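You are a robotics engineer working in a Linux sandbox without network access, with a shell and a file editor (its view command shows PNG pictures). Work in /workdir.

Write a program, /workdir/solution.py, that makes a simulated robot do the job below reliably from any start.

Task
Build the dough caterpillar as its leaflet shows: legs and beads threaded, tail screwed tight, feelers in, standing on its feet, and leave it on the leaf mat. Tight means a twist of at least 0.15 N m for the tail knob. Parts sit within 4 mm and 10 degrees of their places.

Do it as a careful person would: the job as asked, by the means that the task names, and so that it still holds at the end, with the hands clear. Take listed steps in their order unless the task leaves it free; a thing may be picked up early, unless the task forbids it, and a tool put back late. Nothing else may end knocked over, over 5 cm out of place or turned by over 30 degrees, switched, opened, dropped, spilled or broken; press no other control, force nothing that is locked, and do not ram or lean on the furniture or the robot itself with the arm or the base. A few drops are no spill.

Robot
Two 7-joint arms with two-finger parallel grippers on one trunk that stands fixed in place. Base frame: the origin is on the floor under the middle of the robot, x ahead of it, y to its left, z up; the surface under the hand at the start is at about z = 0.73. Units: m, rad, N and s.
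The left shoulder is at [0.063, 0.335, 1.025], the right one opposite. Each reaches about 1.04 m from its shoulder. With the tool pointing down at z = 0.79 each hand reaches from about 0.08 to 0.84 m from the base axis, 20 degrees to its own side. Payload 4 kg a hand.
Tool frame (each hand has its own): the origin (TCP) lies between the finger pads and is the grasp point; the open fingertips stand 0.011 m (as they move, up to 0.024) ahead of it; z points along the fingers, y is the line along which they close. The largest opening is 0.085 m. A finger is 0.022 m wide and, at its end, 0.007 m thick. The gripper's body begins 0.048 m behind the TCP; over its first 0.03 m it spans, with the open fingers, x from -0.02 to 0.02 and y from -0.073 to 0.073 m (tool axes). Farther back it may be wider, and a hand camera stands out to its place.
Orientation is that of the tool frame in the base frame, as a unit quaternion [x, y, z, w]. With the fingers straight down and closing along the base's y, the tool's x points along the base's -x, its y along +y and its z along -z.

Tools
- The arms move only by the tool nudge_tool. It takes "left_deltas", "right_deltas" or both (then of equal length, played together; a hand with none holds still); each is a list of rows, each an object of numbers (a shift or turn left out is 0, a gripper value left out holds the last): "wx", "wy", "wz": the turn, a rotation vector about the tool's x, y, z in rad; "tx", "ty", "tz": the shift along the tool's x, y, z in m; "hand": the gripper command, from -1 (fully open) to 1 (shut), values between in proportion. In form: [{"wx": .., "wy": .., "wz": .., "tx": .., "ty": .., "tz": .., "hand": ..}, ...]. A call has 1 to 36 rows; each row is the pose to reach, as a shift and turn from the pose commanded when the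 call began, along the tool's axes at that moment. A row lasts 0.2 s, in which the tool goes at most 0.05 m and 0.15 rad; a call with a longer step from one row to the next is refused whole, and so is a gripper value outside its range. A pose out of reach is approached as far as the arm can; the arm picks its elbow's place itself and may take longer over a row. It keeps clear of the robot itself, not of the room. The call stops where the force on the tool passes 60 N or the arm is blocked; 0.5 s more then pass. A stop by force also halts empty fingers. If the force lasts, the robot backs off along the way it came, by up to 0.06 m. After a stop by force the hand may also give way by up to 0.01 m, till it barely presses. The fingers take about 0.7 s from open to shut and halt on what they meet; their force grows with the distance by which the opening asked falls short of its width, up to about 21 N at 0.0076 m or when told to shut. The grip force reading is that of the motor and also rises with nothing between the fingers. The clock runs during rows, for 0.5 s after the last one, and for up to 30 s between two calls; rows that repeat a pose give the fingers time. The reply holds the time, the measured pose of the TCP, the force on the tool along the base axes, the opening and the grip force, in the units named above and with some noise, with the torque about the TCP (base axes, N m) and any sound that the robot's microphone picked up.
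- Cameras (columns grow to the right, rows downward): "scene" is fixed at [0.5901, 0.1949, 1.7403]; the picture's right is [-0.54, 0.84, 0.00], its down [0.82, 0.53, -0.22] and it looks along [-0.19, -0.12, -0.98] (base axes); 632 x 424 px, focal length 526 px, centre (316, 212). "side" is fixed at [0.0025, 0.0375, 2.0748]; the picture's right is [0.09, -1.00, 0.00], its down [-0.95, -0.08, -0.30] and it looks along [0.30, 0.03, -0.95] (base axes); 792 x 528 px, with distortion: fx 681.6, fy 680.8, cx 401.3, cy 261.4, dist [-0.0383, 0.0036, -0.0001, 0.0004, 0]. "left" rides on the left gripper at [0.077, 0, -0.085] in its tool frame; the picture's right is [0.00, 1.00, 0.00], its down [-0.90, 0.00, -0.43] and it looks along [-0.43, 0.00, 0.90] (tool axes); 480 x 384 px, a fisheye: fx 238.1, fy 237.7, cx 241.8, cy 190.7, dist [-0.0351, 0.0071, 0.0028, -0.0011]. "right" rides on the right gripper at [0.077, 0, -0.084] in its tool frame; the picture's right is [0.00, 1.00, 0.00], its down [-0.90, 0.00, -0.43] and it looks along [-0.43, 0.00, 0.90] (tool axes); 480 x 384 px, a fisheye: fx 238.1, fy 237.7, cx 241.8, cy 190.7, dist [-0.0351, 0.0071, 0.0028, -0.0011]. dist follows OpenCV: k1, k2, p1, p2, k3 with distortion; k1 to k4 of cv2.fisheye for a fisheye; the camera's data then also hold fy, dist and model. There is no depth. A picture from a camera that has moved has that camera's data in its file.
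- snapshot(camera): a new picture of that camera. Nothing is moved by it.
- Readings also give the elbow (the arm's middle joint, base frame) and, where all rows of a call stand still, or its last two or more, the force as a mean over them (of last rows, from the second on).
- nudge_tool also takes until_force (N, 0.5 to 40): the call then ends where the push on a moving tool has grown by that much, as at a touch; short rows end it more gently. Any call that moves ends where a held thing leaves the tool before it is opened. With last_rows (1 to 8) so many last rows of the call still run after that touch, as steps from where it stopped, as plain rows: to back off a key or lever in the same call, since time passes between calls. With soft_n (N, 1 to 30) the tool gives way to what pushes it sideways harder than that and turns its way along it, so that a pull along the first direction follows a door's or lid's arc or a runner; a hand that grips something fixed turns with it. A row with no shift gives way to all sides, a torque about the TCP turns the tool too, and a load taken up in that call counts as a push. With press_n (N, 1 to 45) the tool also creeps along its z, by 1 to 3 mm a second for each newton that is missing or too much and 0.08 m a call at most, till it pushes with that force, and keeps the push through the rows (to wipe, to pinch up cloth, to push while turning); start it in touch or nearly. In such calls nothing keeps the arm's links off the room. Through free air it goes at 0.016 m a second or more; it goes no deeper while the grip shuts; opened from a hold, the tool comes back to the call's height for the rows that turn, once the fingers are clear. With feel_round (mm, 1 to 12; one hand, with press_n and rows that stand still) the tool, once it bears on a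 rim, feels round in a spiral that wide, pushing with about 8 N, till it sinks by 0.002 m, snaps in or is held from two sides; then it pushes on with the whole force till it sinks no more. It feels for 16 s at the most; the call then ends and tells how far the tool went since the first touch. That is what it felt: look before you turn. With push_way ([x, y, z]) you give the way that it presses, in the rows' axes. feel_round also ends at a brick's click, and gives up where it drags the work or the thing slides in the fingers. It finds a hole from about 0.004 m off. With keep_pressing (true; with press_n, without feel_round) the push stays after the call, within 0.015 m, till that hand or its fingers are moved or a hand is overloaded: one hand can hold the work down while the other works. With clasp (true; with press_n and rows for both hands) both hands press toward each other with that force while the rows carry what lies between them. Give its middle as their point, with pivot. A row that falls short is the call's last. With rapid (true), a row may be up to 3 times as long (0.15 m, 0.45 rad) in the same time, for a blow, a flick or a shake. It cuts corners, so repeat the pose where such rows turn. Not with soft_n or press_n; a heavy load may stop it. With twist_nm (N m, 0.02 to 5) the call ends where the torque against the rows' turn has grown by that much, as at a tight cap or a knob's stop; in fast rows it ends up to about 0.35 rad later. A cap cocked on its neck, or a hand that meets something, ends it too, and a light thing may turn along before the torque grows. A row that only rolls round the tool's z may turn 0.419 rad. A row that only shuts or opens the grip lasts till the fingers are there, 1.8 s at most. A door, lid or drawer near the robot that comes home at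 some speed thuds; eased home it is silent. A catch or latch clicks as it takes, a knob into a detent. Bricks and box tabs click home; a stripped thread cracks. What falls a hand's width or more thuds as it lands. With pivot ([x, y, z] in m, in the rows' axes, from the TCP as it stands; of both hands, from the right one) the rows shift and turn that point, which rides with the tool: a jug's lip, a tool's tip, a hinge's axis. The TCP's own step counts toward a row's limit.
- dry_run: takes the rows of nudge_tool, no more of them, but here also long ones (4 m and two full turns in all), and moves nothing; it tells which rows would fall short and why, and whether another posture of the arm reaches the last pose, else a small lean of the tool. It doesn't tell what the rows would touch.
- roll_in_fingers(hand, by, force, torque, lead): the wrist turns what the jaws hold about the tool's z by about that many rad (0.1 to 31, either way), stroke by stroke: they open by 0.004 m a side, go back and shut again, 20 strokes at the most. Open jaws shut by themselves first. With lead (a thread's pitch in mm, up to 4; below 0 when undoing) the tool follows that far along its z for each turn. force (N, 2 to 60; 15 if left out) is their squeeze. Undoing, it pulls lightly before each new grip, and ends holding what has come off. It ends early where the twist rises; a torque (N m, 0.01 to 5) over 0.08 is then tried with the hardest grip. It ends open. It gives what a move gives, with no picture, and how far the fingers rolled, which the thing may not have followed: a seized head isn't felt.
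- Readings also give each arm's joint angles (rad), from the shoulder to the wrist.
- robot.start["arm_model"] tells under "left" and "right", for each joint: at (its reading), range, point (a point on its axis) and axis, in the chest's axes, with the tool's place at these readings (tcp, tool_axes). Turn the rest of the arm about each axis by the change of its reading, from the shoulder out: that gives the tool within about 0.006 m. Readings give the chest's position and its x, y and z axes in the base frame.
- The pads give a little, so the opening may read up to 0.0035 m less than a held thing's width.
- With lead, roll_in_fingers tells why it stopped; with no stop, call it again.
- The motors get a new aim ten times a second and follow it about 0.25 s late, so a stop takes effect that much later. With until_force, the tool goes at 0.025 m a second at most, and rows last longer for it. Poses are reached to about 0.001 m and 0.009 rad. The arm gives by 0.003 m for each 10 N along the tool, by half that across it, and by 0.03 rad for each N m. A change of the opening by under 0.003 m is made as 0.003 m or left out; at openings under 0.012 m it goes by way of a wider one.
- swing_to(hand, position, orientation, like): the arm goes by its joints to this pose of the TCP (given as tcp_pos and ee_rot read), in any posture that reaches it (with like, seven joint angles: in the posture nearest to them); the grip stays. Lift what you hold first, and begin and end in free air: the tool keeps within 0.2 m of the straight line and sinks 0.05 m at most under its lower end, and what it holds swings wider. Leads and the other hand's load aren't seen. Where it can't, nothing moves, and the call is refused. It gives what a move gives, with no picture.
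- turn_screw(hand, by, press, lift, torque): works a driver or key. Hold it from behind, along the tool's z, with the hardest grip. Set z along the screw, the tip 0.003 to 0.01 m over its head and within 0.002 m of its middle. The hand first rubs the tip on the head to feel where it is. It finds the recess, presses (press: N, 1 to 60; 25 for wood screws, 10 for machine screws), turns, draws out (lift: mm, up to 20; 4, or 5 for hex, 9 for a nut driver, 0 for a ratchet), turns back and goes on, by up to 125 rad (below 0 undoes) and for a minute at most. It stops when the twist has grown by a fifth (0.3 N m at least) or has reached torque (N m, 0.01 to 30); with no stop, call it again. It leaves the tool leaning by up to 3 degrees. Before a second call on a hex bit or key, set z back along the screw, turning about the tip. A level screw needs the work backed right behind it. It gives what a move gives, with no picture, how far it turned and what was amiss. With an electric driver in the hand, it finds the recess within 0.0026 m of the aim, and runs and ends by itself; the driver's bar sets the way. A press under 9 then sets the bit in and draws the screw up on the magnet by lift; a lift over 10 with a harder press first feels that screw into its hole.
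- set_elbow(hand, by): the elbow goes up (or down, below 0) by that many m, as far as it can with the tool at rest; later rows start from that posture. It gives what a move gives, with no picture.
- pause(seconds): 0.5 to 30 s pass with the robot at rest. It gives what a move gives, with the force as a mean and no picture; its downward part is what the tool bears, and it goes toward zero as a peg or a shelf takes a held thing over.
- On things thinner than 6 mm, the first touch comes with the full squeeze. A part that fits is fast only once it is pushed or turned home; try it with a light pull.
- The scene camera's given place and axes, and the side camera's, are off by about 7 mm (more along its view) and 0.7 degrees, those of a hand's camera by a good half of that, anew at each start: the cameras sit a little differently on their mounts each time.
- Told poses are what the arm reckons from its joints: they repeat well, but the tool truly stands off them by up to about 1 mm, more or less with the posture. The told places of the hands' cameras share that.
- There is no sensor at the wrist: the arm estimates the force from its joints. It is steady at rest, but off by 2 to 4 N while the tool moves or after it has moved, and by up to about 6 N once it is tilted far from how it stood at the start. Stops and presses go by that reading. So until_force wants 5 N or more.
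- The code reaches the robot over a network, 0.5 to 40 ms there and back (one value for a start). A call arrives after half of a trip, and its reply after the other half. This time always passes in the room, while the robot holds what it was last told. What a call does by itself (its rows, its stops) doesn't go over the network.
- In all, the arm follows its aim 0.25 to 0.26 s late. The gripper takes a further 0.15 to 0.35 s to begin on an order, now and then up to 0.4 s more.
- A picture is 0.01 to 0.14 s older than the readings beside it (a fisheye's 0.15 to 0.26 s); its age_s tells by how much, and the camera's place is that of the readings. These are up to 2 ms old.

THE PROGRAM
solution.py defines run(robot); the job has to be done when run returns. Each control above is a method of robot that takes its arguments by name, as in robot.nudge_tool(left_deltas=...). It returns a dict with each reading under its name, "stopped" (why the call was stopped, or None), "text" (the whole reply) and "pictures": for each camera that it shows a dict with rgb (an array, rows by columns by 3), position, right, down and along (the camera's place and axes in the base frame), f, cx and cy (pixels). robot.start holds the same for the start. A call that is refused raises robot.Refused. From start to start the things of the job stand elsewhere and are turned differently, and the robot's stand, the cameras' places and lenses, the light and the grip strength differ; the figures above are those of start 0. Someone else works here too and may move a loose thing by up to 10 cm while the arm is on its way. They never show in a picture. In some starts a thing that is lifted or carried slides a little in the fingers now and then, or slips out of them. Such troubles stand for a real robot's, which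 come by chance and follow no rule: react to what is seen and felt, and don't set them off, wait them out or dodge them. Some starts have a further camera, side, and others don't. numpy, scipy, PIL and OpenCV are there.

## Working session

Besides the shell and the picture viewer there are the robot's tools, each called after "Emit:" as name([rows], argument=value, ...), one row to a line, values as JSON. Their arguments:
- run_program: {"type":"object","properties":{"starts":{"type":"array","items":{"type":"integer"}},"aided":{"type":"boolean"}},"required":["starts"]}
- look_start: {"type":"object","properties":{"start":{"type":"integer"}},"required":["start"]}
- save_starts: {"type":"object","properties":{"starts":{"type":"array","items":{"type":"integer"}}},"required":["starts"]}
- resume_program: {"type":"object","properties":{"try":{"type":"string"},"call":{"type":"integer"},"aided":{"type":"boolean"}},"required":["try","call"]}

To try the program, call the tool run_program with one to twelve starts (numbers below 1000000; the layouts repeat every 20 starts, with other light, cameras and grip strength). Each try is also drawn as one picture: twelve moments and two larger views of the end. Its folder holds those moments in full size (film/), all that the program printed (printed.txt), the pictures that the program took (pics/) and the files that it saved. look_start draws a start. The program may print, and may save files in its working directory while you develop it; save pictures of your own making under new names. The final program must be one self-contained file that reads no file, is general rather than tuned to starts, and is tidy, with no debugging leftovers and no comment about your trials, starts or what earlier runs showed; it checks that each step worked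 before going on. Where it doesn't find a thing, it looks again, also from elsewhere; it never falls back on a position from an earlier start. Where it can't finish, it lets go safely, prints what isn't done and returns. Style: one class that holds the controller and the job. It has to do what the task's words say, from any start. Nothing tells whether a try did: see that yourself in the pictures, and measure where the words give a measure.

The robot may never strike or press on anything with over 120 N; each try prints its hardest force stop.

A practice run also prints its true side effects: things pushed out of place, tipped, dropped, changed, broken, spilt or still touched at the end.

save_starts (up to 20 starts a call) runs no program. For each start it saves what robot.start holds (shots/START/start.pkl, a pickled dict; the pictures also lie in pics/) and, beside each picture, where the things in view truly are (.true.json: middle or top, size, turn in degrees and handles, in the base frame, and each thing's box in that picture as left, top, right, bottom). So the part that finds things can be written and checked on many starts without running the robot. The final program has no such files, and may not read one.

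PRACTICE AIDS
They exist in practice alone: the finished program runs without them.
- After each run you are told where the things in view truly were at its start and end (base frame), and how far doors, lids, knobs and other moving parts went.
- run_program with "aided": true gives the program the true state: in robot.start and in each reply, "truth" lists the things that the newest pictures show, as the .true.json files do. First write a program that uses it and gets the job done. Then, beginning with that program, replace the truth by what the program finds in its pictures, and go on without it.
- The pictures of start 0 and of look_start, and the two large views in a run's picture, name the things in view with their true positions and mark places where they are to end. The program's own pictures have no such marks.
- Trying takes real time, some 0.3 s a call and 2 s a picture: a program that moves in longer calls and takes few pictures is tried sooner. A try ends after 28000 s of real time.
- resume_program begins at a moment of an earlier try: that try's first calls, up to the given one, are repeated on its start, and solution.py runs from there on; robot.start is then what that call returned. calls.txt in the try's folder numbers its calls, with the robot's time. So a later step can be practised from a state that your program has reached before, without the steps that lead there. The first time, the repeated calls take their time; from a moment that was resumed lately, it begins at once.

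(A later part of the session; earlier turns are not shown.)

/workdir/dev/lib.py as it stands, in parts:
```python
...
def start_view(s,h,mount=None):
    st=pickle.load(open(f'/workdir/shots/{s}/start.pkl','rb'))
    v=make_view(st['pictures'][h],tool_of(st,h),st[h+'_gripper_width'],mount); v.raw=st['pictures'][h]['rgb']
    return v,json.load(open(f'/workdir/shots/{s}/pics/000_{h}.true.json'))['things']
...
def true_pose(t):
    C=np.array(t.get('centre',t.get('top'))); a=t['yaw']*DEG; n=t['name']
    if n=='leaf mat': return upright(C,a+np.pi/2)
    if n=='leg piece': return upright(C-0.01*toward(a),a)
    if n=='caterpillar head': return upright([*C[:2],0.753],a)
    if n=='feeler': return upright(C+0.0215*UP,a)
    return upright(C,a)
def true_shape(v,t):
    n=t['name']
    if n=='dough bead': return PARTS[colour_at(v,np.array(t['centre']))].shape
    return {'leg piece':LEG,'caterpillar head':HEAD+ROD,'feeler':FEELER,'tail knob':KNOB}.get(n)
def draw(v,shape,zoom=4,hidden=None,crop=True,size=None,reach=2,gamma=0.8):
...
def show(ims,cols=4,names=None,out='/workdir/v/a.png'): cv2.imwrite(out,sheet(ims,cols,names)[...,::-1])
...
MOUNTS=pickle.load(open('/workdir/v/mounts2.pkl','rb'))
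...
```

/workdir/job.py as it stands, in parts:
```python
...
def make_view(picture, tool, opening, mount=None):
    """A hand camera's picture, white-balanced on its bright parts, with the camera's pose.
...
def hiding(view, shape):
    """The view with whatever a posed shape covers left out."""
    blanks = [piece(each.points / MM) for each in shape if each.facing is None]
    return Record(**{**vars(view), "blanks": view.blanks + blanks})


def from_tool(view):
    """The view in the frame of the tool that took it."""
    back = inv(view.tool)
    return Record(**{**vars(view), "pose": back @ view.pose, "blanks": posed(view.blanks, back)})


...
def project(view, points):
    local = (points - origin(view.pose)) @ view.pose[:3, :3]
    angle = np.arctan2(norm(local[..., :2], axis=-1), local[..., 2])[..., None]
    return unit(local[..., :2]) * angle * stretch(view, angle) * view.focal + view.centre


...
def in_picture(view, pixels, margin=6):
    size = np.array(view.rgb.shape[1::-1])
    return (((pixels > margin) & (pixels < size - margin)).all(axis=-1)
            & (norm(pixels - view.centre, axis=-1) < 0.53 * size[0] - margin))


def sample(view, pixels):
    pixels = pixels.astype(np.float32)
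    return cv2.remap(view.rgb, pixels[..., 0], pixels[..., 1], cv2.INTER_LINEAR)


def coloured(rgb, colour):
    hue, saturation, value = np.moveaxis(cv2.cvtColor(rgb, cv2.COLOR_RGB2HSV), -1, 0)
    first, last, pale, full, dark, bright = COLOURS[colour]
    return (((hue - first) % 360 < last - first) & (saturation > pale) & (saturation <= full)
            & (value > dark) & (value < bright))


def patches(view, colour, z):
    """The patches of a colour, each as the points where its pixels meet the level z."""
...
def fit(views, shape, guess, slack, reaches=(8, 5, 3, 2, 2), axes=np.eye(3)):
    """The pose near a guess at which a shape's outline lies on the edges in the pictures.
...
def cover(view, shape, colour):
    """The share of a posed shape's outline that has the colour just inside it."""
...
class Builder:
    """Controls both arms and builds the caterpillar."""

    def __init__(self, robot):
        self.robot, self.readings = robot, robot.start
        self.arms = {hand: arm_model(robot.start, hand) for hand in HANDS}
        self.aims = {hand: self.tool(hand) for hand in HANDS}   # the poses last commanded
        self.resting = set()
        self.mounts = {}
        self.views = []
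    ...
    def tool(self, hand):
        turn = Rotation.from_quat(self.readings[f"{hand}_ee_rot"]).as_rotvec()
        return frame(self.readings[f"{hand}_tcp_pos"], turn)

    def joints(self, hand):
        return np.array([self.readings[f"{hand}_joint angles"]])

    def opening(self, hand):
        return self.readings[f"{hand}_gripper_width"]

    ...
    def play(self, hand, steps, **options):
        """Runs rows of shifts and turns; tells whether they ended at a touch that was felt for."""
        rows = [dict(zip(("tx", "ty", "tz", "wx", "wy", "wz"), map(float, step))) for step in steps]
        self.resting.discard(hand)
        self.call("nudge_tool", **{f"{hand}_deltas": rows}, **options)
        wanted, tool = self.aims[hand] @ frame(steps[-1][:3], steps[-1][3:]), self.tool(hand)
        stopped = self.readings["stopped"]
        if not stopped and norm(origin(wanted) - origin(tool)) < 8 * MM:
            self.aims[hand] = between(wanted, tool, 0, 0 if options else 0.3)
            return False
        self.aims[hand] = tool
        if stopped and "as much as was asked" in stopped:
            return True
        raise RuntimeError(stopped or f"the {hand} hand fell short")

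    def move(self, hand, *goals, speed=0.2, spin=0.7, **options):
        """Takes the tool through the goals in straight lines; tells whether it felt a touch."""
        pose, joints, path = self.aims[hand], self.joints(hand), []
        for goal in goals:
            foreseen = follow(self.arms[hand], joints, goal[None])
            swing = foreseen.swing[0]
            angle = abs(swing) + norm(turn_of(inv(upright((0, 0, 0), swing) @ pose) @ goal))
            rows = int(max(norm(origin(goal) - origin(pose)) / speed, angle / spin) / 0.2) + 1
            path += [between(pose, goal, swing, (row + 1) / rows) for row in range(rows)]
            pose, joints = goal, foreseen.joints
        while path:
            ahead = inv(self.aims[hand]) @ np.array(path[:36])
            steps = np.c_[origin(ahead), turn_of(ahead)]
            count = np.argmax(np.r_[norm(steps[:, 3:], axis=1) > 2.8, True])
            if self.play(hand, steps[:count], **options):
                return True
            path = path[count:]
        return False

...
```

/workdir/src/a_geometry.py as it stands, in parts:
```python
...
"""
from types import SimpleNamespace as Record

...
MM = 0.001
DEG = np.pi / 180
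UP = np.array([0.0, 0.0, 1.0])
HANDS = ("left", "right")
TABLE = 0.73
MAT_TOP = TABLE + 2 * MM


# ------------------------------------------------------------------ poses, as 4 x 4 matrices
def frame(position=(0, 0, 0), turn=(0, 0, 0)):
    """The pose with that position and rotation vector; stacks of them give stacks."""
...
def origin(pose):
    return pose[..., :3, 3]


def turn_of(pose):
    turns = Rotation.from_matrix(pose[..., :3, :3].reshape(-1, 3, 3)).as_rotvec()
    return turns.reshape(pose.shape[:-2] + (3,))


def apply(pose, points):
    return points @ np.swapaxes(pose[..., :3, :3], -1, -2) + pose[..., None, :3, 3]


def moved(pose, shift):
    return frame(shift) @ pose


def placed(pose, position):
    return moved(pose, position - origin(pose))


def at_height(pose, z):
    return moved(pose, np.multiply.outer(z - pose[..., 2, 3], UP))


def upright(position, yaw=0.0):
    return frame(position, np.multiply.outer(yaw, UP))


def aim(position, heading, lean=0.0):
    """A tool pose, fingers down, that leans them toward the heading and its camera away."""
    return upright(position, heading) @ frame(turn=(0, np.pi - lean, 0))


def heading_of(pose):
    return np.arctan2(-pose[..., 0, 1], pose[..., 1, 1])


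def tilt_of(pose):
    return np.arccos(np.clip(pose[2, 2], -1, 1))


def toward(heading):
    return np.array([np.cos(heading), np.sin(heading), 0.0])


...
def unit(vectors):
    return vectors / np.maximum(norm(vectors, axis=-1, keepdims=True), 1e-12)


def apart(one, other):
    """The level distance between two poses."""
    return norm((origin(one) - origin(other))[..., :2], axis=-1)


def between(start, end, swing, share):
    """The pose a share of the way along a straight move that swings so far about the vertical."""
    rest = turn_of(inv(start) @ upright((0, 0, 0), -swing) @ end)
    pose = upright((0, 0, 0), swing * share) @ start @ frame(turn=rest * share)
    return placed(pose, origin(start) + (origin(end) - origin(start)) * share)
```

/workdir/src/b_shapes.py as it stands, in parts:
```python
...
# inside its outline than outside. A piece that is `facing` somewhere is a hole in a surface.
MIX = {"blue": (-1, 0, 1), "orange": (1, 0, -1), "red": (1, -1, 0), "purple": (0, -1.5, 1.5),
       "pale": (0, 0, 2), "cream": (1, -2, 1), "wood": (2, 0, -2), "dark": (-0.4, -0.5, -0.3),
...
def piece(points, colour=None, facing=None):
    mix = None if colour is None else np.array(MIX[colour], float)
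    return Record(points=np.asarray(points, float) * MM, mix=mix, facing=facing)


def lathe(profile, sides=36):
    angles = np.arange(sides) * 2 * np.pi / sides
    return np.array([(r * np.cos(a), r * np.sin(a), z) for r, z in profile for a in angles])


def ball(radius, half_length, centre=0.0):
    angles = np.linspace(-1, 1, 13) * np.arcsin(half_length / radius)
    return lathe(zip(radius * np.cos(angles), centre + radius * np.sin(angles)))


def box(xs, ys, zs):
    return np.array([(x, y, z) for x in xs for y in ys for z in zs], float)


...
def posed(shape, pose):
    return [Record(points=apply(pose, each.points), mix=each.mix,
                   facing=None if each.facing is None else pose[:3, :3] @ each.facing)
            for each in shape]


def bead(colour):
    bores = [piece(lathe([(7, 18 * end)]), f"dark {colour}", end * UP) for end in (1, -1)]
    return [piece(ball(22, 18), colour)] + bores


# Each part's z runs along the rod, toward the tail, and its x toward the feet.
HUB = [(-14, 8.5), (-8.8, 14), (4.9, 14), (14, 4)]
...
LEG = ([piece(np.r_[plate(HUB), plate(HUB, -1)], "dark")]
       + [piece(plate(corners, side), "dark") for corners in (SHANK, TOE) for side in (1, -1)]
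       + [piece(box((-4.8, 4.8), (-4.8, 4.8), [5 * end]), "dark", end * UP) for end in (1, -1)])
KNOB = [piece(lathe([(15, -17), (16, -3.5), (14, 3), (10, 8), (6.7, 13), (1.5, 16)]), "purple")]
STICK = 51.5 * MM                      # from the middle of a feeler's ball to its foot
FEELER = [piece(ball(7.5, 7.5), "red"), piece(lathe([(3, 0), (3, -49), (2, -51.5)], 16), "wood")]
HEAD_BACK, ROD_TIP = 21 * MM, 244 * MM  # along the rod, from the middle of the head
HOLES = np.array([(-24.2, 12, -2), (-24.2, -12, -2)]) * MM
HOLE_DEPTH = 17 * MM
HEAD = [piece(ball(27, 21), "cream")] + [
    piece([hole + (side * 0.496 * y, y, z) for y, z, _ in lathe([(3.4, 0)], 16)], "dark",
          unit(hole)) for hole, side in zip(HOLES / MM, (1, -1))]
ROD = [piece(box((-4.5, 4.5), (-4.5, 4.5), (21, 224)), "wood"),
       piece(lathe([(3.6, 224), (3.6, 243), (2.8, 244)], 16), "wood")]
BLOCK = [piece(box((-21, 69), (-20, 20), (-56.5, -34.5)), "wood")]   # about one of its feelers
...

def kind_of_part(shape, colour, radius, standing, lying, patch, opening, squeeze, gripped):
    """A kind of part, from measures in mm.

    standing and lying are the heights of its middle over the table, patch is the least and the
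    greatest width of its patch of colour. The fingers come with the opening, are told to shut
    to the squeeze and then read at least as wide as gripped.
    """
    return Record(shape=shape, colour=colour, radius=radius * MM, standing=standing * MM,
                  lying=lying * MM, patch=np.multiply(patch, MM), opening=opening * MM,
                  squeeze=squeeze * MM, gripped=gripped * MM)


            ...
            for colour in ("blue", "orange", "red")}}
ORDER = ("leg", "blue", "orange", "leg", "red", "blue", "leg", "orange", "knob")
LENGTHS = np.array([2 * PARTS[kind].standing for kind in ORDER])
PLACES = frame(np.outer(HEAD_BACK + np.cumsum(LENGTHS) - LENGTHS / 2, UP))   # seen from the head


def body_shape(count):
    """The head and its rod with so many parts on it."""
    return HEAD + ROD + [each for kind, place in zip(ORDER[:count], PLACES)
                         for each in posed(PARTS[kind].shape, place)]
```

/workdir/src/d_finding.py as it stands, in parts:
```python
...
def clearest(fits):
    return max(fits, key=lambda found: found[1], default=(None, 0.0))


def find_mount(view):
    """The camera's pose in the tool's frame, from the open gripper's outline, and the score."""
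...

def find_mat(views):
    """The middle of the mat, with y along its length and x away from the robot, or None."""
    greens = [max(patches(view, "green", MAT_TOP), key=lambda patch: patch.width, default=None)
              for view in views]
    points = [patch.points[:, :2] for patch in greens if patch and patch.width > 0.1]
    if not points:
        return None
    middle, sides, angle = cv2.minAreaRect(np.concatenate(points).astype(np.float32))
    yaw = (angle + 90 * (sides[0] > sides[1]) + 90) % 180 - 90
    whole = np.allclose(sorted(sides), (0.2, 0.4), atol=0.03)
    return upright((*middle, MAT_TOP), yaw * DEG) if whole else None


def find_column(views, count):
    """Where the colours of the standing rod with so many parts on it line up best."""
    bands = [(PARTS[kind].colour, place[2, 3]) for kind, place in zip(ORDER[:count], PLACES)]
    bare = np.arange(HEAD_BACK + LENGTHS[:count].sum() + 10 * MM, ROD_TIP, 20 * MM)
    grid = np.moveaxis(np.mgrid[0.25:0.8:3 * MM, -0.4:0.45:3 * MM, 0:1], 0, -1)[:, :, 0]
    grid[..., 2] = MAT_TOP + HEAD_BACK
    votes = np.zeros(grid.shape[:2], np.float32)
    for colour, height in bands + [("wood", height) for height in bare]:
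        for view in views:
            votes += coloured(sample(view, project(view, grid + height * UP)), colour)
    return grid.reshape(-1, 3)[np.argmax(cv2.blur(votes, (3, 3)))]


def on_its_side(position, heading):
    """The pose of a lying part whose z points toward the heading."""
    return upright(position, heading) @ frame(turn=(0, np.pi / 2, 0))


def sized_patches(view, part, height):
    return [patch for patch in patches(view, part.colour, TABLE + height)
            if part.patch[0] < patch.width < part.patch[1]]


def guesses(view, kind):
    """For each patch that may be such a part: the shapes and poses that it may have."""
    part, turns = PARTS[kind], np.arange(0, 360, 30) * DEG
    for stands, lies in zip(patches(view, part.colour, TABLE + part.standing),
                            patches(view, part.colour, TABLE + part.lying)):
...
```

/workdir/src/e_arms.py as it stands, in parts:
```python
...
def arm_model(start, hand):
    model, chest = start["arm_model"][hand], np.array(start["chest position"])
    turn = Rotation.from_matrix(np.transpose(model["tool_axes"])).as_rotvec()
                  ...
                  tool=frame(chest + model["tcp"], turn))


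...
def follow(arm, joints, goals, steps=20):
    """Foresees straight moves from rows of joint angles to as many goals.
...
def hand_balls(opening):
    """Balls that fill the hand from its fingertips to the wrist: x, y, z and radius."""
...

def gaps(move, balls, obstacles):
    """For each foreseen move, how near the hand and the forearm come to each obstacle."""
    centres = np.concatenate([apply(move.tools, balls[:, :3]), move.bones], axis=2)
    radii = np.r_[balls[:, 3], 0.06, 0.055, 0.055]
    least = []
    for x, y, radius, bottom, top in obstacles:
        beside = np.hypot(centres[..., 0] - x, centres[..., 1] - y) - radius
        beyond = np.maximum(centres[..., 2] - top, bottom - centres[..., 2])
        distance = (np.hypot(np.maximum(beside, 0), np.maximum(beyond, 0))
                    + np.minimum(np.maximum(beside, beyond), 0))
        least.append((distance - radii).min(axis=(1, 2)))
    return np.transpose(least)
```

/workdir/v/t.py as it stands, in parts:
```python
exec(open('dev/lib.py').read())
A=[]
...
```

```bash
cd /workdir && python3 - <<'EOF'
s=open('src/a_geometry.py').read()
s=s.replace('''MAT_TOP = TABLE + 2 * MM
''','''MAT_TOP = TABLE + 2 * MM
TURNS = np.arange(0, 360, 30) * DEG
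''')
s=s.replace('''def heading_of(pose):''','''def on_its_side(position, heading):
    """The pose of a lying part: z toward the heading, x down."""
    return upright(position, heading) @ frame(turn=(0, np.pi / 2, 0))


def heading_of(pose):
    """The heading of a pose made by aim; for an upright or lying part, the one it was made with."""''')
s=s.replace('''def tilt_of(pose):
    return np.arccos(np.clip(pose[2, 2], -1, 1))
''','''def stands(pose):
    return pose[2, 2] > 0.7
''')
s+='''

def difference(one, other):
    """How far two poses are apart, and by what angle."""
    step = inv(one) @ other
    return norm(origin(step)), norm(turn_of(step))
'''
open('src/a_geometry.py','w').write(s)
s=open('src/b_shapes.py').read()
s=s.replace('"purple": (0, -1.5, 1.5)','"purple": (0, -3, 2.4)')
s=s.replace('''FEELER = [piece(ball(7.5, 7.5), "red"), piece(lathe([(3, 0), (3, -49), (2, -51.5)], 16), "wood")]
''','''FEELER = feeler(51.5)
''')
s=s.replace('''# Each part's z runs''','''def feeler(length):
    return [piece(ball(7.5, 7.5), "red"),
            piece(lathe([(3, 0), (3, 2.5 - length), (2, -length)], 16), "wood")]


def rod(start, colour="wood"):
    """The rod, from so many mm above the head's middle up to its tip."""
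    shaft = [piece(box((-4.5, 4.5), (-4.5, 4.5), (start, 224)), colour)] if start < 224 else []
    return shaft + [piece(lathe([(3.6, max(start, 224)), (3.6, 243), (2.8, 244)], 16), colour)]


# Each part's z runs''')
a=s.index('ROD = [piece'); b=s.index('BLOCK = ')
s=s[:a]+s[b:]
s=s.replace("return HEAD + ROD + [each for kind, place in zip(ORDER[:count], PLACES)\n                         for each","return HEAD + rod(21) + [each for kind, place in zip(ORDER[:count], PLACES)\n                             for each")
s=s.replace('''PLACES = frame(np.outer(HEAD_BACK + np.cumsum(LENGTHS) - LENGTHS / 2, UP))   # seen from the head
''','''TOPS = HEAD_BACK + np.r_[0, np.cumsum(LENGTHS)]    # where so many parts end, from the head's middle
PLACES = frame(np.outer(TOPS[:-1] + LENGTHS / 2, UP))
STANDING, LYING = MAT_TOP + HEAD_BACK, MAT_TOP + 34 * MM   # the height of the head's middle
''')
open('src/b_shapes.py','w').write(s)
s=open('dev/lib.py').read()
s=s.replace("HEAD+ROD","body_shape(0)")
open('dev/lib.py','w').write(s)

s=open('src/d_finding.py').read()
s=s[:s.index('def find_mat')]+'''def find_mat(views):
    """The middle of the mat, with y along its length and x away from the robot."""
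    greens = [patch.points[:, :2] for view in views for patch in patches(view, "green", MAT_TOP)
              if patch.width > 0.1]
    if not greens:
        return []
    middle, sides, angle = cv2.minAreaRect(np.concatenate(greens).astype(np.float32))
    yaw = (angle + 90 * (sides[0] > sides[1]) + 90) % 180 - 90
    whole = np.allclose(sorted(sides), (0.2, 0.4), atol=0.03)
    return [upright((*middle, MAT_TOP), yaw * DEG)] if whole else []


def find_column(views, count):
    """Where the colours of the standing rod, with so many parts on it, line up best."""
    bands = [(PARTS[kind].colour, place[2, 3]) for kind, place in zip(ORDER[:count], PLACES)]
    bands += [("wood", height) for height in np.arange(TOPS[count] + 10 * MM, ROD_TIP, 20 * MM)]
    grid = np.stack(np.meshgrid(np.arange(0.25, 0.8, 3 * MM), np.arange(-0.4, 0.45, 3 * MM),
                                STANDING), axis=-1)[:, :, 0]
    votes = sum(coloured(sample(view, project(view, grid + height * UP)), colour).astype(float)
                for colour, height in bands for view in views)
    return grid.reshape(-1, 3)[np.argmax(cv2.blur(votes, (3, 3)))]


def body_guesses(views, count):
    """Poses that the head may have with so many parts on its rod, standing or lying."""
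    yield from upright(find_column(views, count), TURNS if count else TURNS[:1])
    for view in views if count == len(ORDER) else ():
        for tail in sized_patches(view, PARTS["knob"], LYING):
            for middle in sized_patches(view, PARTS["red"], LYING):
                along = unit(tail.middle - middle.middle)
                yield on_its_side(tail.middle - PLACES[-1, 2, 3] * along,
                                  np.arctan2(along[1], along[0]))


def find_body(views, count, expected):
    """The head's pose, with so many parts on its rod: where it is expected, or else anywhere."""
    shape, slack = body_shape(count), (6, 6, 0.5, 0.1, 0.1, 6 if count else 0.1)
    for guesses in (expected, body_guesses(views, count)):
        pose, score = clearest(fit(views, shape, guess, slack) for guess in guesses)
        if score > 0.55:
            return [pose]
    return []


def is_there(views, part, pose):
    """Whether all views show that part at that pose."""
    pose, score = fit(views, part.shape, pose, (1, 1, 2, 1, 1, 2), (3, 2))
    shape = posed(part.shape, pose)
    return score > 0.4 and all(cover(view, shape, part.colour) > 0.5 for view in views)


def sized_patches(view, part, z):
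    return [patch for patch in patches(view, part.colour, z)
            if part.patch[0] < patch.width < part.patch[1]]


def part_guesses(view, kind):
    """For each patch that may be such a part: the shapes and poses that it may have."""
    part = PARTS[kind]
    for high, low in zip(patches(view, part.colour, TABLE + part.standing),
                         patches(view, part.colour, TABLE + part.lying)):
        steep = unit(origin(view.pose) - high.middle)[2] > 0.5
        if not (steep and part.patch[0] < low.width and high.width < part.patch[1]):
            continue
        if kind == "leg":
            yield [(LEG, upright(high.middle - 10 * MM * toward(turn), turn)) for turn in TURNS]
        elif kind == "feeler":
            yield ([(FEELER + BLOCK, upright(high.middle, turn)) for turn in TURNS]
                   + [(FEELER, on_its_side(low.middle, turn) @ frame(turn=(0, -5 * DEG, 0)))
                      for turn in np.arange(0, 360, 15) * DEG])
        else:
            yield ([(part.shape, upright(high.middle))]
                   + [(part.shape, on_its_side(low.middle, turn)) for turn in TURNS])


def find_parts(views, kind):
    """The poses of the loose parts of a kind that the views show."""
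    found, slack = [], (8, 8, 0.5, 0.1, 0.1, 15)
    for view in views:
        for options in part_guesses(view, kind):
            fits = [fit([view], shape, guess, slack, (8, 5, 3, 2)) for shape, guess in options]
            # A lying part has fewer marks to match, so it has to fit by far the better.
            pose, score = clearest((pose, score * (1 if stands(pose) else 0.87))
                                   for pose, score in fits)
            if score > 0.65:
                found.append((pose, score / norm(origin(pose) - origin(view.pose))))
    poses = []
    for pose, _ in sorted(found, key=lambda each: -each[1]):
        if all(apart(pose, other) > PARTS[kind].radius for other in poses):
            poses.append(pose)
    return poses


def obstacle(xs, ys, zs, radius=0.0, weight=1.0):
    """An upright box, given by ranges or single values, that is widened by the radius."""
    return Record(low=np.array([np.min(each) for each in (xs, ys, zs)]),
                  high=np.array([np.max(each) for each in (xs, ys, zs)]),
                  radius=radius, weight=weight)


def find_obstacles(views):
    """Cylinders round all that may be a loose part."""
    found = []
    for view, part in product(views, PARTS.values()):
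        for patch in sized_patches(view, part, TABLE + part.standing):
            if all(norm(patch.middle[:2] - other.low[:2]) > 10 * MM for other in found):
                top = TABLE + part.standing + part.lying
                found.append(obstacle(*patch.middle[:2], (0, top), part.radius))
    return found
'''
open('src/d_finding.py','w').write(s)
s=open('src/a_geometry.py').read()
s=s.replace('from types import','from itertools import product\nfrom types import')
open('src/a_geometry.py','w').write(s)

s=open('src/e_arms.py').read()
s=s[:s.index('def gaps')]+'''def foresee(arm, joints, route, opening, obstacles, taken=None):
    """The joint angles after rows of routes, and a cost for their strain and their nearness.

    taken are the poses of the things that the routes are to pick up, which are no obstacles.
    """
    balls = hand_balls(opening)
    radii = np.r_[balls[:, 3], 0.06, 0.055, 0.055]
    strain, cost, gaps = 0, 0, np.full((len(obstacles), len(joints)), np.inf)
    for goals in route:
        move = follow(arm, joints, goals)
        joints, strain = move.joints, np.maximum(strain, move.strain)
        cost += 0.06 * abs(move.swing) + norm(origin(goals) - origin(move.tools[:, 0]), axis=1)
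        centres = np.concatenate([apply(move.tools, balls[:, :3]), move.bones], axis=2)
        for gap, each in zip(gaps, obstacles):
            outside = np.maximum(each.low - centres, centres - each.high)
            beside, beyond = norm(np.maximum(outside[..., :2], 0), axis=-1), outside[..., 2]
            beside += np.minimum(outside[..., :2].max(axis=-1), 0) - each.radius
            distance = (np.hypot(np.maximum(beside, 0), np.maximum(beyond, 0))
                        + np.minimum(np.maximum(beside, beyond), 0))
            np.minimum(gap, (distance - radii).min(axis=(1, 2)), out=gap)
    for gap, each in zip(gaps, obstacles):
        other = taken is None or norm(origin(taken)[:, :2] - each.low[:2], axis=1) > each.radius
        cost += other * each.weight * 3 * np.maximum(1 - gap / 0.015, 0) ** 2
    return joints, cost + 4 * strain ** 2
'''
open('src/e_arms.py','w').write(s)
EOF
cat > src/f_control.py <<'EOF'


# ------------------------------------------------------------------ the controller and the job

WIDE = 0.085                           # the fingers' greatest opening
CLEAR = 1.06                           # a height of the tool at which it passes over the rod
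SIDE = 0.49                            # how far to the side the arms may reach
HOVER, LIFT = 0.12, 0.075              # over a grasp: for a look, and for carrying
LEAN = 40 * DEG                        # at this lean the rod passes between the hand's parts
ROD_ROOM = 45 * MM                     # how much of the rod fits under the palm of an upright hand
# Where each hand rests and watches the table, and from where else it may look: x, y, heading.
LOOKOUTS = {"left": [(0.47, 0.32, -90), (0.55, 0.25, -180), (0.42, 0.22, 0)],
            "right": [(0.47, -0.17, 90), (0.55, -0.25, 180), (0.42, -0.10, 0)]}
REST_POSTURE = (0.4, 0.25, 0.5, 1.4, -0.1, 1.5, -1.5)
# Shifts in mm and turns in degrees with which a hole is felt for.
PROBES = [(0, 0, 0), (0, 0, 0), (1.5, 0, 0), (-1.5, 0, 0), (0, 1.5, 3), (0, -1.5, -3),
          (3, 0, -3), (-3, 0, 3)]
SETBACKS = 12                          # after so many the job is given up


def other(hand):
    return HANDS[1 - HANDS.index(hand)]


def overhead(pose):
    """The tool with its fingers down, high over a pose."""
    return aim(origin(at_height(pose, CLEAR)), heading_of(pose))


def grip_on(point, reach, lean=0.0):
    """A tool pose that has the point so many mm ahead of the TCP."""
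    return aim(point, 0, lean) @ frame((0, 0, -reach * MM))


class Builder:
    """Controls both arms and builds the caterpillar."""

    def __init__(self, robot):
        self.robot, self.readings = robot, robot.start
        self.arms = {hand: arm_model(robot.start, hand) for hand in HANDS}
        self.aims = {hand: self.tool(hand) for hand in HANDS}   # the poses last commanded
        self.resting = set()
        self.mounts = {}               # each hand's camera in the frame of its tool
        self.views = []                # of the last survey
        self.mat = None
        self.body = None               # the head's pose
        self.squared = False           # whether the head's turn about the rod is known
        self.count = 0                 # the parts on the rod
        self.tight = False
        self.feelers = []              # the holes that have theirs

    # -------------------------------------------------------------- moving

    def tool(self, hand):
        turn = Rotation.from_quat(self.readings[f"{hand}_ee_rot"]).as_rotvec()
        return frame(self.readings[f"{hand}_tcp_pos"], turn)

    def joints(self, hand):
        return np.array([self.readings[f"{hand}_joint angles"]])

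    def opening(self, hand):
        return self.readings[f"{hand}_gripper_width"]

    def call(self, name, **arguments):
        try:
            self.readings = getattr(self.robot, name)(**arguments)
        except self.robot.Refused as refusal:
            raise RuntimeError(f"{name} was refused: {refusal}") from refusal

    def play(self, hand, steps, **options):
        """Runs rows of shifts and turns; tells whether they ended at a touch that was felt for."""
        rows = [dict(zip(("tx", "ty", "tz", "wx", "wy", "wz"), map(float, step))) for step in steps]
        self.resting.discard(hand)
        self.call("nudge_tool", **{f"{hand}_deltas": rows}, **options)
        wanted, tool = self.aims[hand] @ frame(steps[-1][:3], steps[-1][3:]), self.tool(hand)
        stopped = self.readings["stopped"]
        if not stopped and norm(origin(wanted) - origin(tool)) < 8 * MM:
            loaded = options or self.opening(hand) < WIDE - 5 * MM
            self.aims[hand] = between(wanted, tool, 0, 0 if loaded else 0.3)
            return False
        self.aims[hand] = tool
        if stopped and "as much as was asked" in stopped:
            return True
        raise RuntimeError(stopped or f"the {hand} hand fell short")

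    def move(self, hand, *goals, speed=0.2, spin=0.7, **options):
        """Takes the tool through the goals in straight lines; tells whether it felt a touch."""
        pose, joints, path = self.aims[hand], self.joints(hand), []
        for goal in goals:
            foreseen = follow(self.arms[hand], joints, goal[None])
            swing = foreseen.swing[0]
            length, angle = difference(pose @ frame(turn=swing * pose[2, :3]), goal)
            rows = int(max(length / speed, (abs(swing) + angle) / spin) / 0.2) + 1
            path += [between(pose, goal, swing, (row + 1) / rows) for row in range(rows)]
            pose, joints = goal, foreseen.joints
        while path:
            ahead = inv(self.aims[hand]) @ np.array(path[:36])
            steps = np.c_[origin(ahead), turn_of(ahead)]
            count = np.argmax(np.r_[norm(steps[:, 3:], axis=1) > 2.8, True])
            if self.play(hand, steps[:count], **options):
                return True
            path = path[count:]
        return False

    def travel(self, hand, goal):
        self.move(hand, overhead(self.aims[hand]), overhead(goal), goal)

    def ease_in(self, hand, goal):
        """The last stretch to a grasp, on which nothing should be met."""
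        if self.move(hand, goal, until_force=10):
            raise RuntimeError(f"the {hand} hand met something on its way to a grasp")

    def grip(self, hand, opening):
        self.call("nudge_tool", **{f"{hand}_deltas": [{"hand": 1 - 2 * opening / WIDE}]})

    def let_go(self, hand, opening, lift):
        self.grip(hand, opening)
        self.move(hand, moved(self.aims[hand], lift * UP), speed=0.1)

    def go_to_lookout(self, hand, number=0):
        x, y, heading = LOOKOUTS[hand][number]
        goal = aim((x, y, CLEAR + 0.05), heading * DEG)
        self.move(hand, overhead(self.aims[hand]), goal)
        self.grip(hand, WIDE)
        if number == 0:
            if abs(self.joints(hand) - REST_POSTURE).max() > 0.7:
                quaternion = Rotation.from_matrix(goal[:3, :3]).as_quat()
                self.call("swing_to", hand=hand, position=origin(goal).tolist(),
                          orientation=quaternion.tolist(), like=list(REST_POSTURE))
                self.aims[hand] = goal
            self.resting.add(hand)

    def rest(self):
        for hand in HANDS:
            if hand not in self.resting:
                self.go_to_lookout(hand)

    # -------------------------------------------------------------- looking

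    def look(self, hand):
        self.call("pause", seconds=0.5)
        picture = self.robot.snapshot(camera=hand)["pictures"][hand]
        return make_view(picture, self.tool(hand), self.opening(hand), self.mounts.get(hand))

    def calibrate(self, hand):
        """Finds how the hand's camera truly sits."""
        for number in range(len(LOOKOUTS[hand])):
            if number:
                self.go_to_lookout(hand, number)
            mount, score = find_mount(self.look(hand))
            if score > 0.35:
                self.mounts[hand] = mount
                return
        raise RuntimeError(f"the {hand} camera doesn't show its gripper clearly")

    def search(self, name, finder):
        """What a finder makes of the survey, with more views from elsewhere if need be."""
        found = finder(self.views)
        for number, hand in product((1, 2), HANDS):
            if not found:
                self.go_to_lookout(hand, number)
                self.views.append(self.look(hand))
                self.go_to_lookout(hand)
                found = finder(self.views)
        if not found:
            raise RuntimeError(f"no {name} is to be seen")
        return found

    def survey(self):
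        """Looks the table over and notes how far the work has got."""
        self.rest()
        for hand in HANDS:
            if hand not in self.mounts:
                self.calibrate(hand)
                self.rest()
        self.views = [self.look(hand) for hand in HANDS]
        if self.mat is None:
            self.mat = self.search("mat", find_mat)[0]
        expected = [] if self.body is None else [self.body]
        body = self.search("head", lambda views: find_body(views, self.count, expected))[0]
        if not expected or apart(body, self.body) > 10 * MM:
            self.body, self.squared = body, False
        if not stands(body):
            self.body = body
            self.feelers = [hole for hole in range(2)
                            if is_there(self.views[:2], PARTS["feeler"], self.feeler_place(hole))]
        elif self.count < len(ORDER):
            part, place = PARTS[ORDER[self.count]], body @ PLACES[self.count]
            lifts = np.arange(0, ROD_TIP - TOPS[self.count], 6 * MM)
            self.count += any(is_there(self.views[:2], part, moved(place, lift * UP))
                              for lift in lifts)

    def work_shape(self):
        """All that is put together so far, as it stands."""
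        return posed(body_shape(self.count), self.body) + [
            each for hole in self.feelers for each in posed(FEELER, self.feeler_place(hole))]

    def loose(self, views):
        shape = self.work_shape()
        return [hiding(view, shape) for view in views]

    def feeler_place(self, hole):
        mouth = apply(self.body, HOLES)[hole]
        return upright(mouth + (STICK - HOLE_DEPTH) * UP, heading_of(self.body) + np.pi / 2)

    # -------------------------------------------------------------- taking and carrying

    def surroundings(self, hand):
        """What a hand has to keep clear of, but for the work itself."""
        x, y, _ = origin(self.mat)
        # The leaflet leans back somewhere behind the mat; its side edges aren't known.
        leaflet = [obstacle((x + 0.125 + 0.7 * z, 2), (y - 0.3, y + 0.28),
                            (0, TABLE + z + 0.065), weight=0.03) for z in (0, 0.065, 0.13, 0.2)]
        return (find_obstacles(self.loose(self.views)) + leaflet
                + [obstacle((0, 1), (SIDE, 2), (0, 2)),
                   obstacle(*origin(self.aims[other(hand)])[:2], (CLEAR + 0.04, 2), 0.1)]
                + [obstacle(*origin(self.feeler_place(hole))[:2], (0, LYING + 0.066), 7.5 * MM)
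                   for hole in self.feelers])

    def work_obstacles(self):
        (x, y, z), tail = apply(self.body, np.outer((0, TOPS[-1]), UP))
        if not stands(self.body):
            return [obstacle((x, tail[0]), (y, tail[1]), (0, z + 0.027), 0.03)]
        return [obstacle(x, y, (0, z + TOPS[self.count]), 0.04),
                obstacle(x, y, (0, z + ROD_TIP), 0.015)]

    def plan(self, part, poses, grips, ends, depth):
        """The easiest way to take one of the loose parts and bring it to one of the ends.

        grips are tool poses in the part's frame, each with a cost; depth is how far the part
        is lowered from the end.
        """
        takes = [(pose @ same, grip, cost) for pose, same, (grip, cost)
                 in product(poses, part.symmetries, grips)
                 if (pose @ same @ grip)[2, 2] < -0.55 and abs((pose @ same @ grip)[2, 1]) < 0.1]
        parts, grips, costs = (np.array(column) for column in zip(*takes))
        plans = []
        for hand in HANDS:
            arm, around, grasps = self.arms[hand], self.surroundings(hand), parts @ grips
            everything = around + self.work_obstacles()
            joints, reach = foresee(arm, self.joints(hand).repeat(len(parts), axis=0),
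                                    [overhead(grasps), moved(grasps, HOVER * UP), grasps],
                                    part.opening, everything, parts)
            take, end, high = np.array(list(product(np.argsort(costs + reach)[:12],
                                                    range(len(ends)), (0, 1)))).T
            over = ends[end] @ grips[take]
            lifted = at_height(grasps[take], np.where(high, CLEAR, grasps[take, 2, 3] + LIFT))
            away = (origin(lifted) - origin(over)) * (1, 1, 0)
            beside = moved(over, unit(away) * np.minimum(norm(away, axis=1), 0.13)[:, None])
            route = [lifted, at_height(beside, lifted[:, 2, 3]), beside]
            joints, carry = foresee(arm, joints[take], route, part.gripped, everything, parts[take])
            _, lower = foresee(arm, joints, [over, moved(over, -depth * UP)], part.gripped, around,
                               parts[take])
            total = (costs + reach)[take] + carry + lower + 0.5 * high
            best = np.argmin(total)
            plans.append(Record(cost=total[best], hand=hand, part=part, pose=parts[take[best]],
                                grip=grips[take[best]], end=ends[end[best]],
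                                route=[poses[best] for poses in route]))
        return min(plans, key=lambda plan: plan.cost)

    def fetch(self, kind, poses, grips, ends, depth):
        """Picks up one of the loose parts, in a way that suits the ends. Returns the load."""
        part = PARTS[kind]
        for _ in range(3):
            load = self.plan(part, poses, grips, ends, depth)
            hand = load.hand
            if other(hand) not in self.resting:
                self.go_to_lookout(other(hand))
            self.travel(hand, moved(load.pose @ load.grip, HOVER * UP))
            self.grip(hand, part.opening)
            views = self.loose([self.look(hand)])
            poses = find_parts(views, kind)
            if not poses:
                raise RuntimeError(f"the {kind} is no longer where it was")
            for pose in poses:
                same = min(pose @ part.symmetries, key=lambda each: difference(each, load.pose)[1])
                if np.all(difference(same, load.pose) < np.array([15 * MM, 20 * DEG])):
                    load.pose = placed(load.pose, origin(same)) if stands(same) else same
                    return self.pick_up(load, views)
        raise RuntimeError(f"the {kind} isn't found the same twice")

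    def pick_up(self, load, views):
        hand, part = load.hand, load.part
        turn = 0.1 if part.round and abs(load.pose[2, 2]) > 0.7 else 8
        load.pose, _ = fit(views, part.shape, load.pose, (2, 2, 0.5, 0.1, 0.1, turn))
        self.move(hand, moved(load.pose @ load.grip, 0.04 * UP))
        self.ease_in(hand, load.pose @ load.grip)
        views += self.loose([self.look(hand)])
        load.pose, _ = fit(views, part.shape, load.pose, (2, 2, 1, 0.1, 0.1, turn / 2), (4, 3, 2, 2))
        if cover(views[-1], posed(part.shape, load.pose), part.colour) < 0.4:
            raise RuntimeError("the part isn't between the fingers")
        self.move(hand, load.pose @ load.grip, speed=0.02)
        self.grip(hand, part.squeeze)
        load.held = placed(inv(load.grip), origin(inv(self.tool(hand)) @ load.pose) * (1, 0, 1))
        self.check_grip(load)
        return load

    def holds(self, load):
        return load.part.gripped < self.opening(load.hand) < load.part.gripped + 8 * MM

    def check_grip(self, load):
        if not self.holds(load):
            raise RuntimeError(f"the {load.hand} hand doesn't hold its part")

    def look_at_load(self, load):
        """Notes how the part sits in the fingers; returns the view of all else."""
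        self.check_grip(load)
        view = self.look(load.hand)
        shape, near = load.part.shape, [from_tool(view)]
        steady, score = fit(near, shape, load.held, (0.2, 0.2, 0.2, 0.3, 0.5, 0.3), (3, 2, 2))
        slid, better = clearest(fit(near, shape, load.held @ frame(turn=pitch * load.held[1, :3]),
                                    (3, 0.5, 3, 1, 6, 1), (12, 8, 5, 3, 2, 2))
                                for pitch in np.array([0, -8, 8, -16, 16]) * DEG)
        load.held = slid if better > score + 0.08 else steady
        return hiding(view, posed(shape, view.tool @ load.held))

    def look_from_both_sides(self, load):
        """Two views from beside the load's end, the first from the side that the hand is on."""
        over = load.end @ inv(load.held)
        side = np.copysign(0.05, (inv(over) @ self.aims[load.hand])[1, 3])
        views = []
        for shift in (side, -side):
            self.move(load.hand, load.end @ inv(load.held) @ frame((0, shift, 0)), speed=0.1)
            views.append(self.look_at_load(load))
        return views

    def deliver(self, load, placing):
        """Carries the load to its end and places it; where that fails, it is put back."""
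        try:
            self.move(load.hand, *load.route, speed=0.15)
            self.check_grip(load)
            placing(load)
        except RuntimeError:
            if self.holds(load):
                tool = self.aims[load.hand]
                end = load.end @ load.grip
                near = apart(tool, end) < 0.08
                self.move(load.hand, *([at_height(tool, end[2, 3]), *load.route[:0:-1]] * near),
                          load.route[0], moved(load.pose @ inv(load.held), 0.015 * UP), speed=0.1)
                self.set_down(load, load.pose)
            raise

    def set_down(self, load, pose):
        self.move(load.hand, moved(pose @ inv(load.held), 0.5 * MM * UP), until_force=6)
        self.let_go(load.hand, load.part.opening, LIFT)
EOF
python3 - <<'EOF'
s=open('/workdir/src/b_shapes.py').read()
a=s.index('def kind_of_part'); b=s.index('ORDER = (')
s=s[:a]+'''def kind_of_part(shape, colour, symmetries, **measures):
    """A kind of part; its symmetries are the turns after which it is the same.

    Its measures, in mm: the radius; the height of its middle when standing and lying; the least
    and greatest width of its patch of colour; the opening with which the fingers come, the
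    squeeze that they are told to shut to, and the least that they read with it gripped.
    """
    return Record(shape=shape, colour=colour, symmetries=symmetries, round=len(symmetries) > 1,
                  **{name: np.multiply(value, MM) for name, value in measures.items()})


SPINS = upright((0, 0, 0), TURNS)
PARTS = {
    "leg": kind_of_part(LEG, "brown", SPINS[:1], radius=32, standing=5, lying=5,
                        patch=(25, 65), opening=48, squeeze=0, gripped=25),
    "knob": kind_of_part(KNOB, "purple", SPINS, radius=17, standing=17, lying=16,
                         patch=(24, 50), opening=55, squeeze=0, gripped=28),
    "feeler": kind_of_part(FEELER, "red", SPINS, radius=9, standing=56.5, lying=7.5,
                           patch=(9, 23), opening=35, squeeze=0, gripped=11),
    **{colour: kind_of_part(bead(colour), colour, np.r_[SPINS, SPINS @ frame(turn=(np.pi, 0, 0))],
                            radius=23, standing=18, lying=22,
                            patch=(32, 68), opening=64, squeeze=38, gripped=38.6)
       for colour in ("blue", "orange", "red")}}
'''+s[b:]
open('/workdir/src/b_shapes.py','w').write(s)
EOF
cat > src/g_job.py <<'EOF'

    # -------------------------------------------------------------- the steps of the job

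    def work_spot(self):
        """Where the head stands while the parts go on, the feet away from the robot."""
        return self.mat @ frame((*SPOT, HEAD_BACK))

    def find_tip(self, views, count):
        """The head's pose by which the tip of its rod is as the views show it."""
        tip = frame((0, 0, ROD_TIP))
        shape = rod(TOPS[count] / MM + 2, "pale" if ORDER[count] == "knob" else "wood")
        seen, score = fit(views, posed(shape, inv(tip)), self.body @ tip, (3, 3, 1, 0.3, 0.3, 0.3))
        if score < 0.35:
            raise RuntimeError("the rod isn't where it was")
        return moved(self.body, origin(seen) - origin(self.body @ tip))

    def find_turn(self, hand):
        """Finds how the bare head is turned about its rod, by the holes for the feelers."""
        for heading in np.array([0, -70, 70]) * DEG:
            self.travel(hand, aim(origin(self.body) - 0.1 * toward(heading) + 0.12 * UP, heading,
                                  0.5 * LEAN))
            view = self.look(hand)
            head, score = fit([view], HEAD[:1], self.body, (5, 5, 0.5, 0.1, 0.1, 0.1))
            if score < 0.5:
                raise RuntimeError("the head isn't where it was")
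            seen = [upright(origin(head), heading + turn) for turn in np.arange(-50, 51, 5) * DEG]
            body, score = clearest(fit([view], HEAD[1:], guess, (0.3, 0.3, 0.5, 0.1, 0.1, 4), (4, 2, 2))
                                   for guess in seen)
            if score > 0.6:
                self.body = body
                return
        raise RuntimeError("the head's holes aren't to be seen")

    def set_head(self):
        """Takes the head by its rod and stands it on the work spot."""
        hand = "right"
        if not self.count:
            self.find_turn(hand)
        grip = aim((0, 0, ROD_TIP - 25 * MM), 0)
        over = moved(grip, 0.06 * UP)
        self.grip(hand, 0.04)
        views = []
        for side in (-0.05, 0.05):
            self.travel(hand, self.body @ over @ frame((0, side, 0)))
            views.append(self.look(hand))
        self.body = self.find_tip(views, self.count)
        self.move(hand, self.body @ over)
        self.ease_in(hand, self.body @ grip)
        self.grip(hand, 0)
        if not 6 * MM < self.opening(hand) < 11 * MM:
            raise RuntimeError("the fingers missed the rod")
        self.shift_work(hand, self.work_spot() @ grip)
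        self.body, self.squared = self.work_spot(), True
        self.let_go(hand, 0.04, 0.06)

    def shift_work(self, hand, goal):
        """Brings what stands on the mat elsewhere, just clear of it."""
        start = self.aims[hand]
        lift = 4 * MM * UP * (apart(start, goal) > 5 * MM)
        goal = at_height(goal, start[2, 3])
        self.move(hand, moved(start, lift), moved(goal, lift), speed=0.03, spin=0.4)
        self.move(hand, goal, speed=0.01)

    def over_the_rod(self, part):
        """The poses in which a part may be held ready over the rod."""
        above = self.body @ frame((0, 0, ROD_TIP + part.standing + 10 * MM))
        return above @ part.symmetries[:len(TURNS)]

    def feel_onto_rod(self, load, depth):
        """Finds the rod's tip and lowers the part until its underside is that far past it."""
        hand = load.hand
        self.body = self.find_tip(self.look_from_both_sides(load), self.count)
        tip = origin(self.body) + (ROD_TIP + load.part.standing) * UP
        for x, y, turn in PROBES:
            spot = upright(tip + (load.end[:3, :3] @ (x, y, 0)) * MM,
                           heading_of(load.end) + turn * DEG)
            self.move(hand, moved(spot @ inv(load.held), 8 * MM * UP), speed=0.05)
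            self.look_at_load(load)
            start = spot @ inv(load.held)
            self.move(hand, moved(start, 4 * MM * UP), speed=0.02)
            self.move(hand, moved(start, -depth * UP), speed=0.012, until_force=6)
            self.check_grip(load)
            if (self.tool(hand) @ load.held)[2, 3] < tip[2] - depth + 3 * MM:
                return
            self.move(hand, at_height(self.aims[hand], start[2, 3] + 8 * MM), speed=0.03)
        raise RuntimeError("the part doesn't go onto the rod")

    def thread(self):
        """Threads the next leg or bead."""
        kind, place = ORDER[self.count], (self.body @ PLACES[self.count])[2, 3]
        part, tip = PARTS[kind], self.body[2, 3] + ROD_TIP
        if kind == "leg":
            leaning = aim(np.array([-12, 0, 20.3]) * MM, 0, LEAN)
            straight = [aim(np.array([-7.5, 0, 19.5]) * MM, heading) for heading in (0, np.pi)]
        else:
            leaning, straight = grip_on((0, 0, 0), 12, LEAN), [grip_on((0, 0, 0), 12)]
        drop = max(tip - ROD_ROOM - straight[0][2, 3] - place, 0)
        grips = [(leaning, 0.5)] + [(grip, 50 * drop) for grip in straight]

        def lower(load):
            hand = load.hand
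            self.feel_onto_rod(load, 28 * MM)
            z = place + 1.5 * MM + (self.aims[hand][2, 3] - (self.aims[hand] @ load.held)[2, 3])
            if load.grip is not None and load.grip[2, 2] < -0.95:
                z = max(z, tip - ROD_ROOM)
            for _ in range(3):
                if not self.move(hand, at_height(self.aims[hand], z), until_force=8):
                    break
                if self.tool(hand)[2, 3] < z + 3 * MM:
                    break
            self.let_go(hand, part.gripped + 0.018, CLEAR - 0.02 - self.aims[hand][2, 3])

        poses = self.search(f"loose {kind}", lambda views: find_parts(self.loose(views), kind))
        ends = self.over_the_rod(part)
        self.deliver(self.fetch(kind, poses, grips, ends, ends[0, 2, 3] - place), lower)
EOF
cat >> src/f_control.py <<'EOF'
EOF
sed -i 's/^SETBACKS = 12 .*/SPOT = (-0.045, 0.06)                  # where the head stands, from the middle of the mat\n&/' src/f_control.py
cat > /tmp/t6.py <<'EOF'
exec(open('dev/lib.py').read())
def fake(s):
    st=pickle.load(open(f'shots/{s}/start.pkl','rb'))
    b=Builder(Record(start=st)); b.readings=dict(st)
    tr={}
    for f in glob.glob(f'shots/{s}/pics/*.true.json'):
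        for t in json.load(open(f))['things']: tr[t['name'],tuple(t.get('centre',t.get('top',())))]=t
    tr=list(tr.values())
    for h in HANDS:
        x,y,hd=LOOKOUTS[h][0]; g=aim((x,y,1.11),hd*DEG); q=np.array([REST_POSTURE])
        for _ in range(2): q=follow(b.arms[h],q,g[None]).joints
        b.readings[h+'_joint angles']=q[0]; b.aims[h]=g
    b.mat=upright((0.535,0.04,MAT_TOP)); return b,tr
def colour(s,t):
    for h in HANDS:
        v,_=start_view(s,h,MOUNTS[s][h]); C=np.array(t['centre'])
        px=project(v,np.array([C+[.016*np.cos(a),.016*np.sin(a),.012] for a in range(6)]))
        if in_picture(v,px).all():
            c=sample(v,px[None]); sc={k:coloured(c,k).sum() for k in('blue','orange','red')}
            if max(sc.values())>=3: return max(sc,key=sc.get)
if __name__=='__main__':
  YAW=float(sys.argv[1])*DEG; job.SPOT=(float(sys.argv[2]),float(sys.argv[3]))
  for s in range(20):
    b,tr=fake(s); b.body=b.work_spot()@upright((0,0,0),YAW)
    items=[]
    for t in tr:
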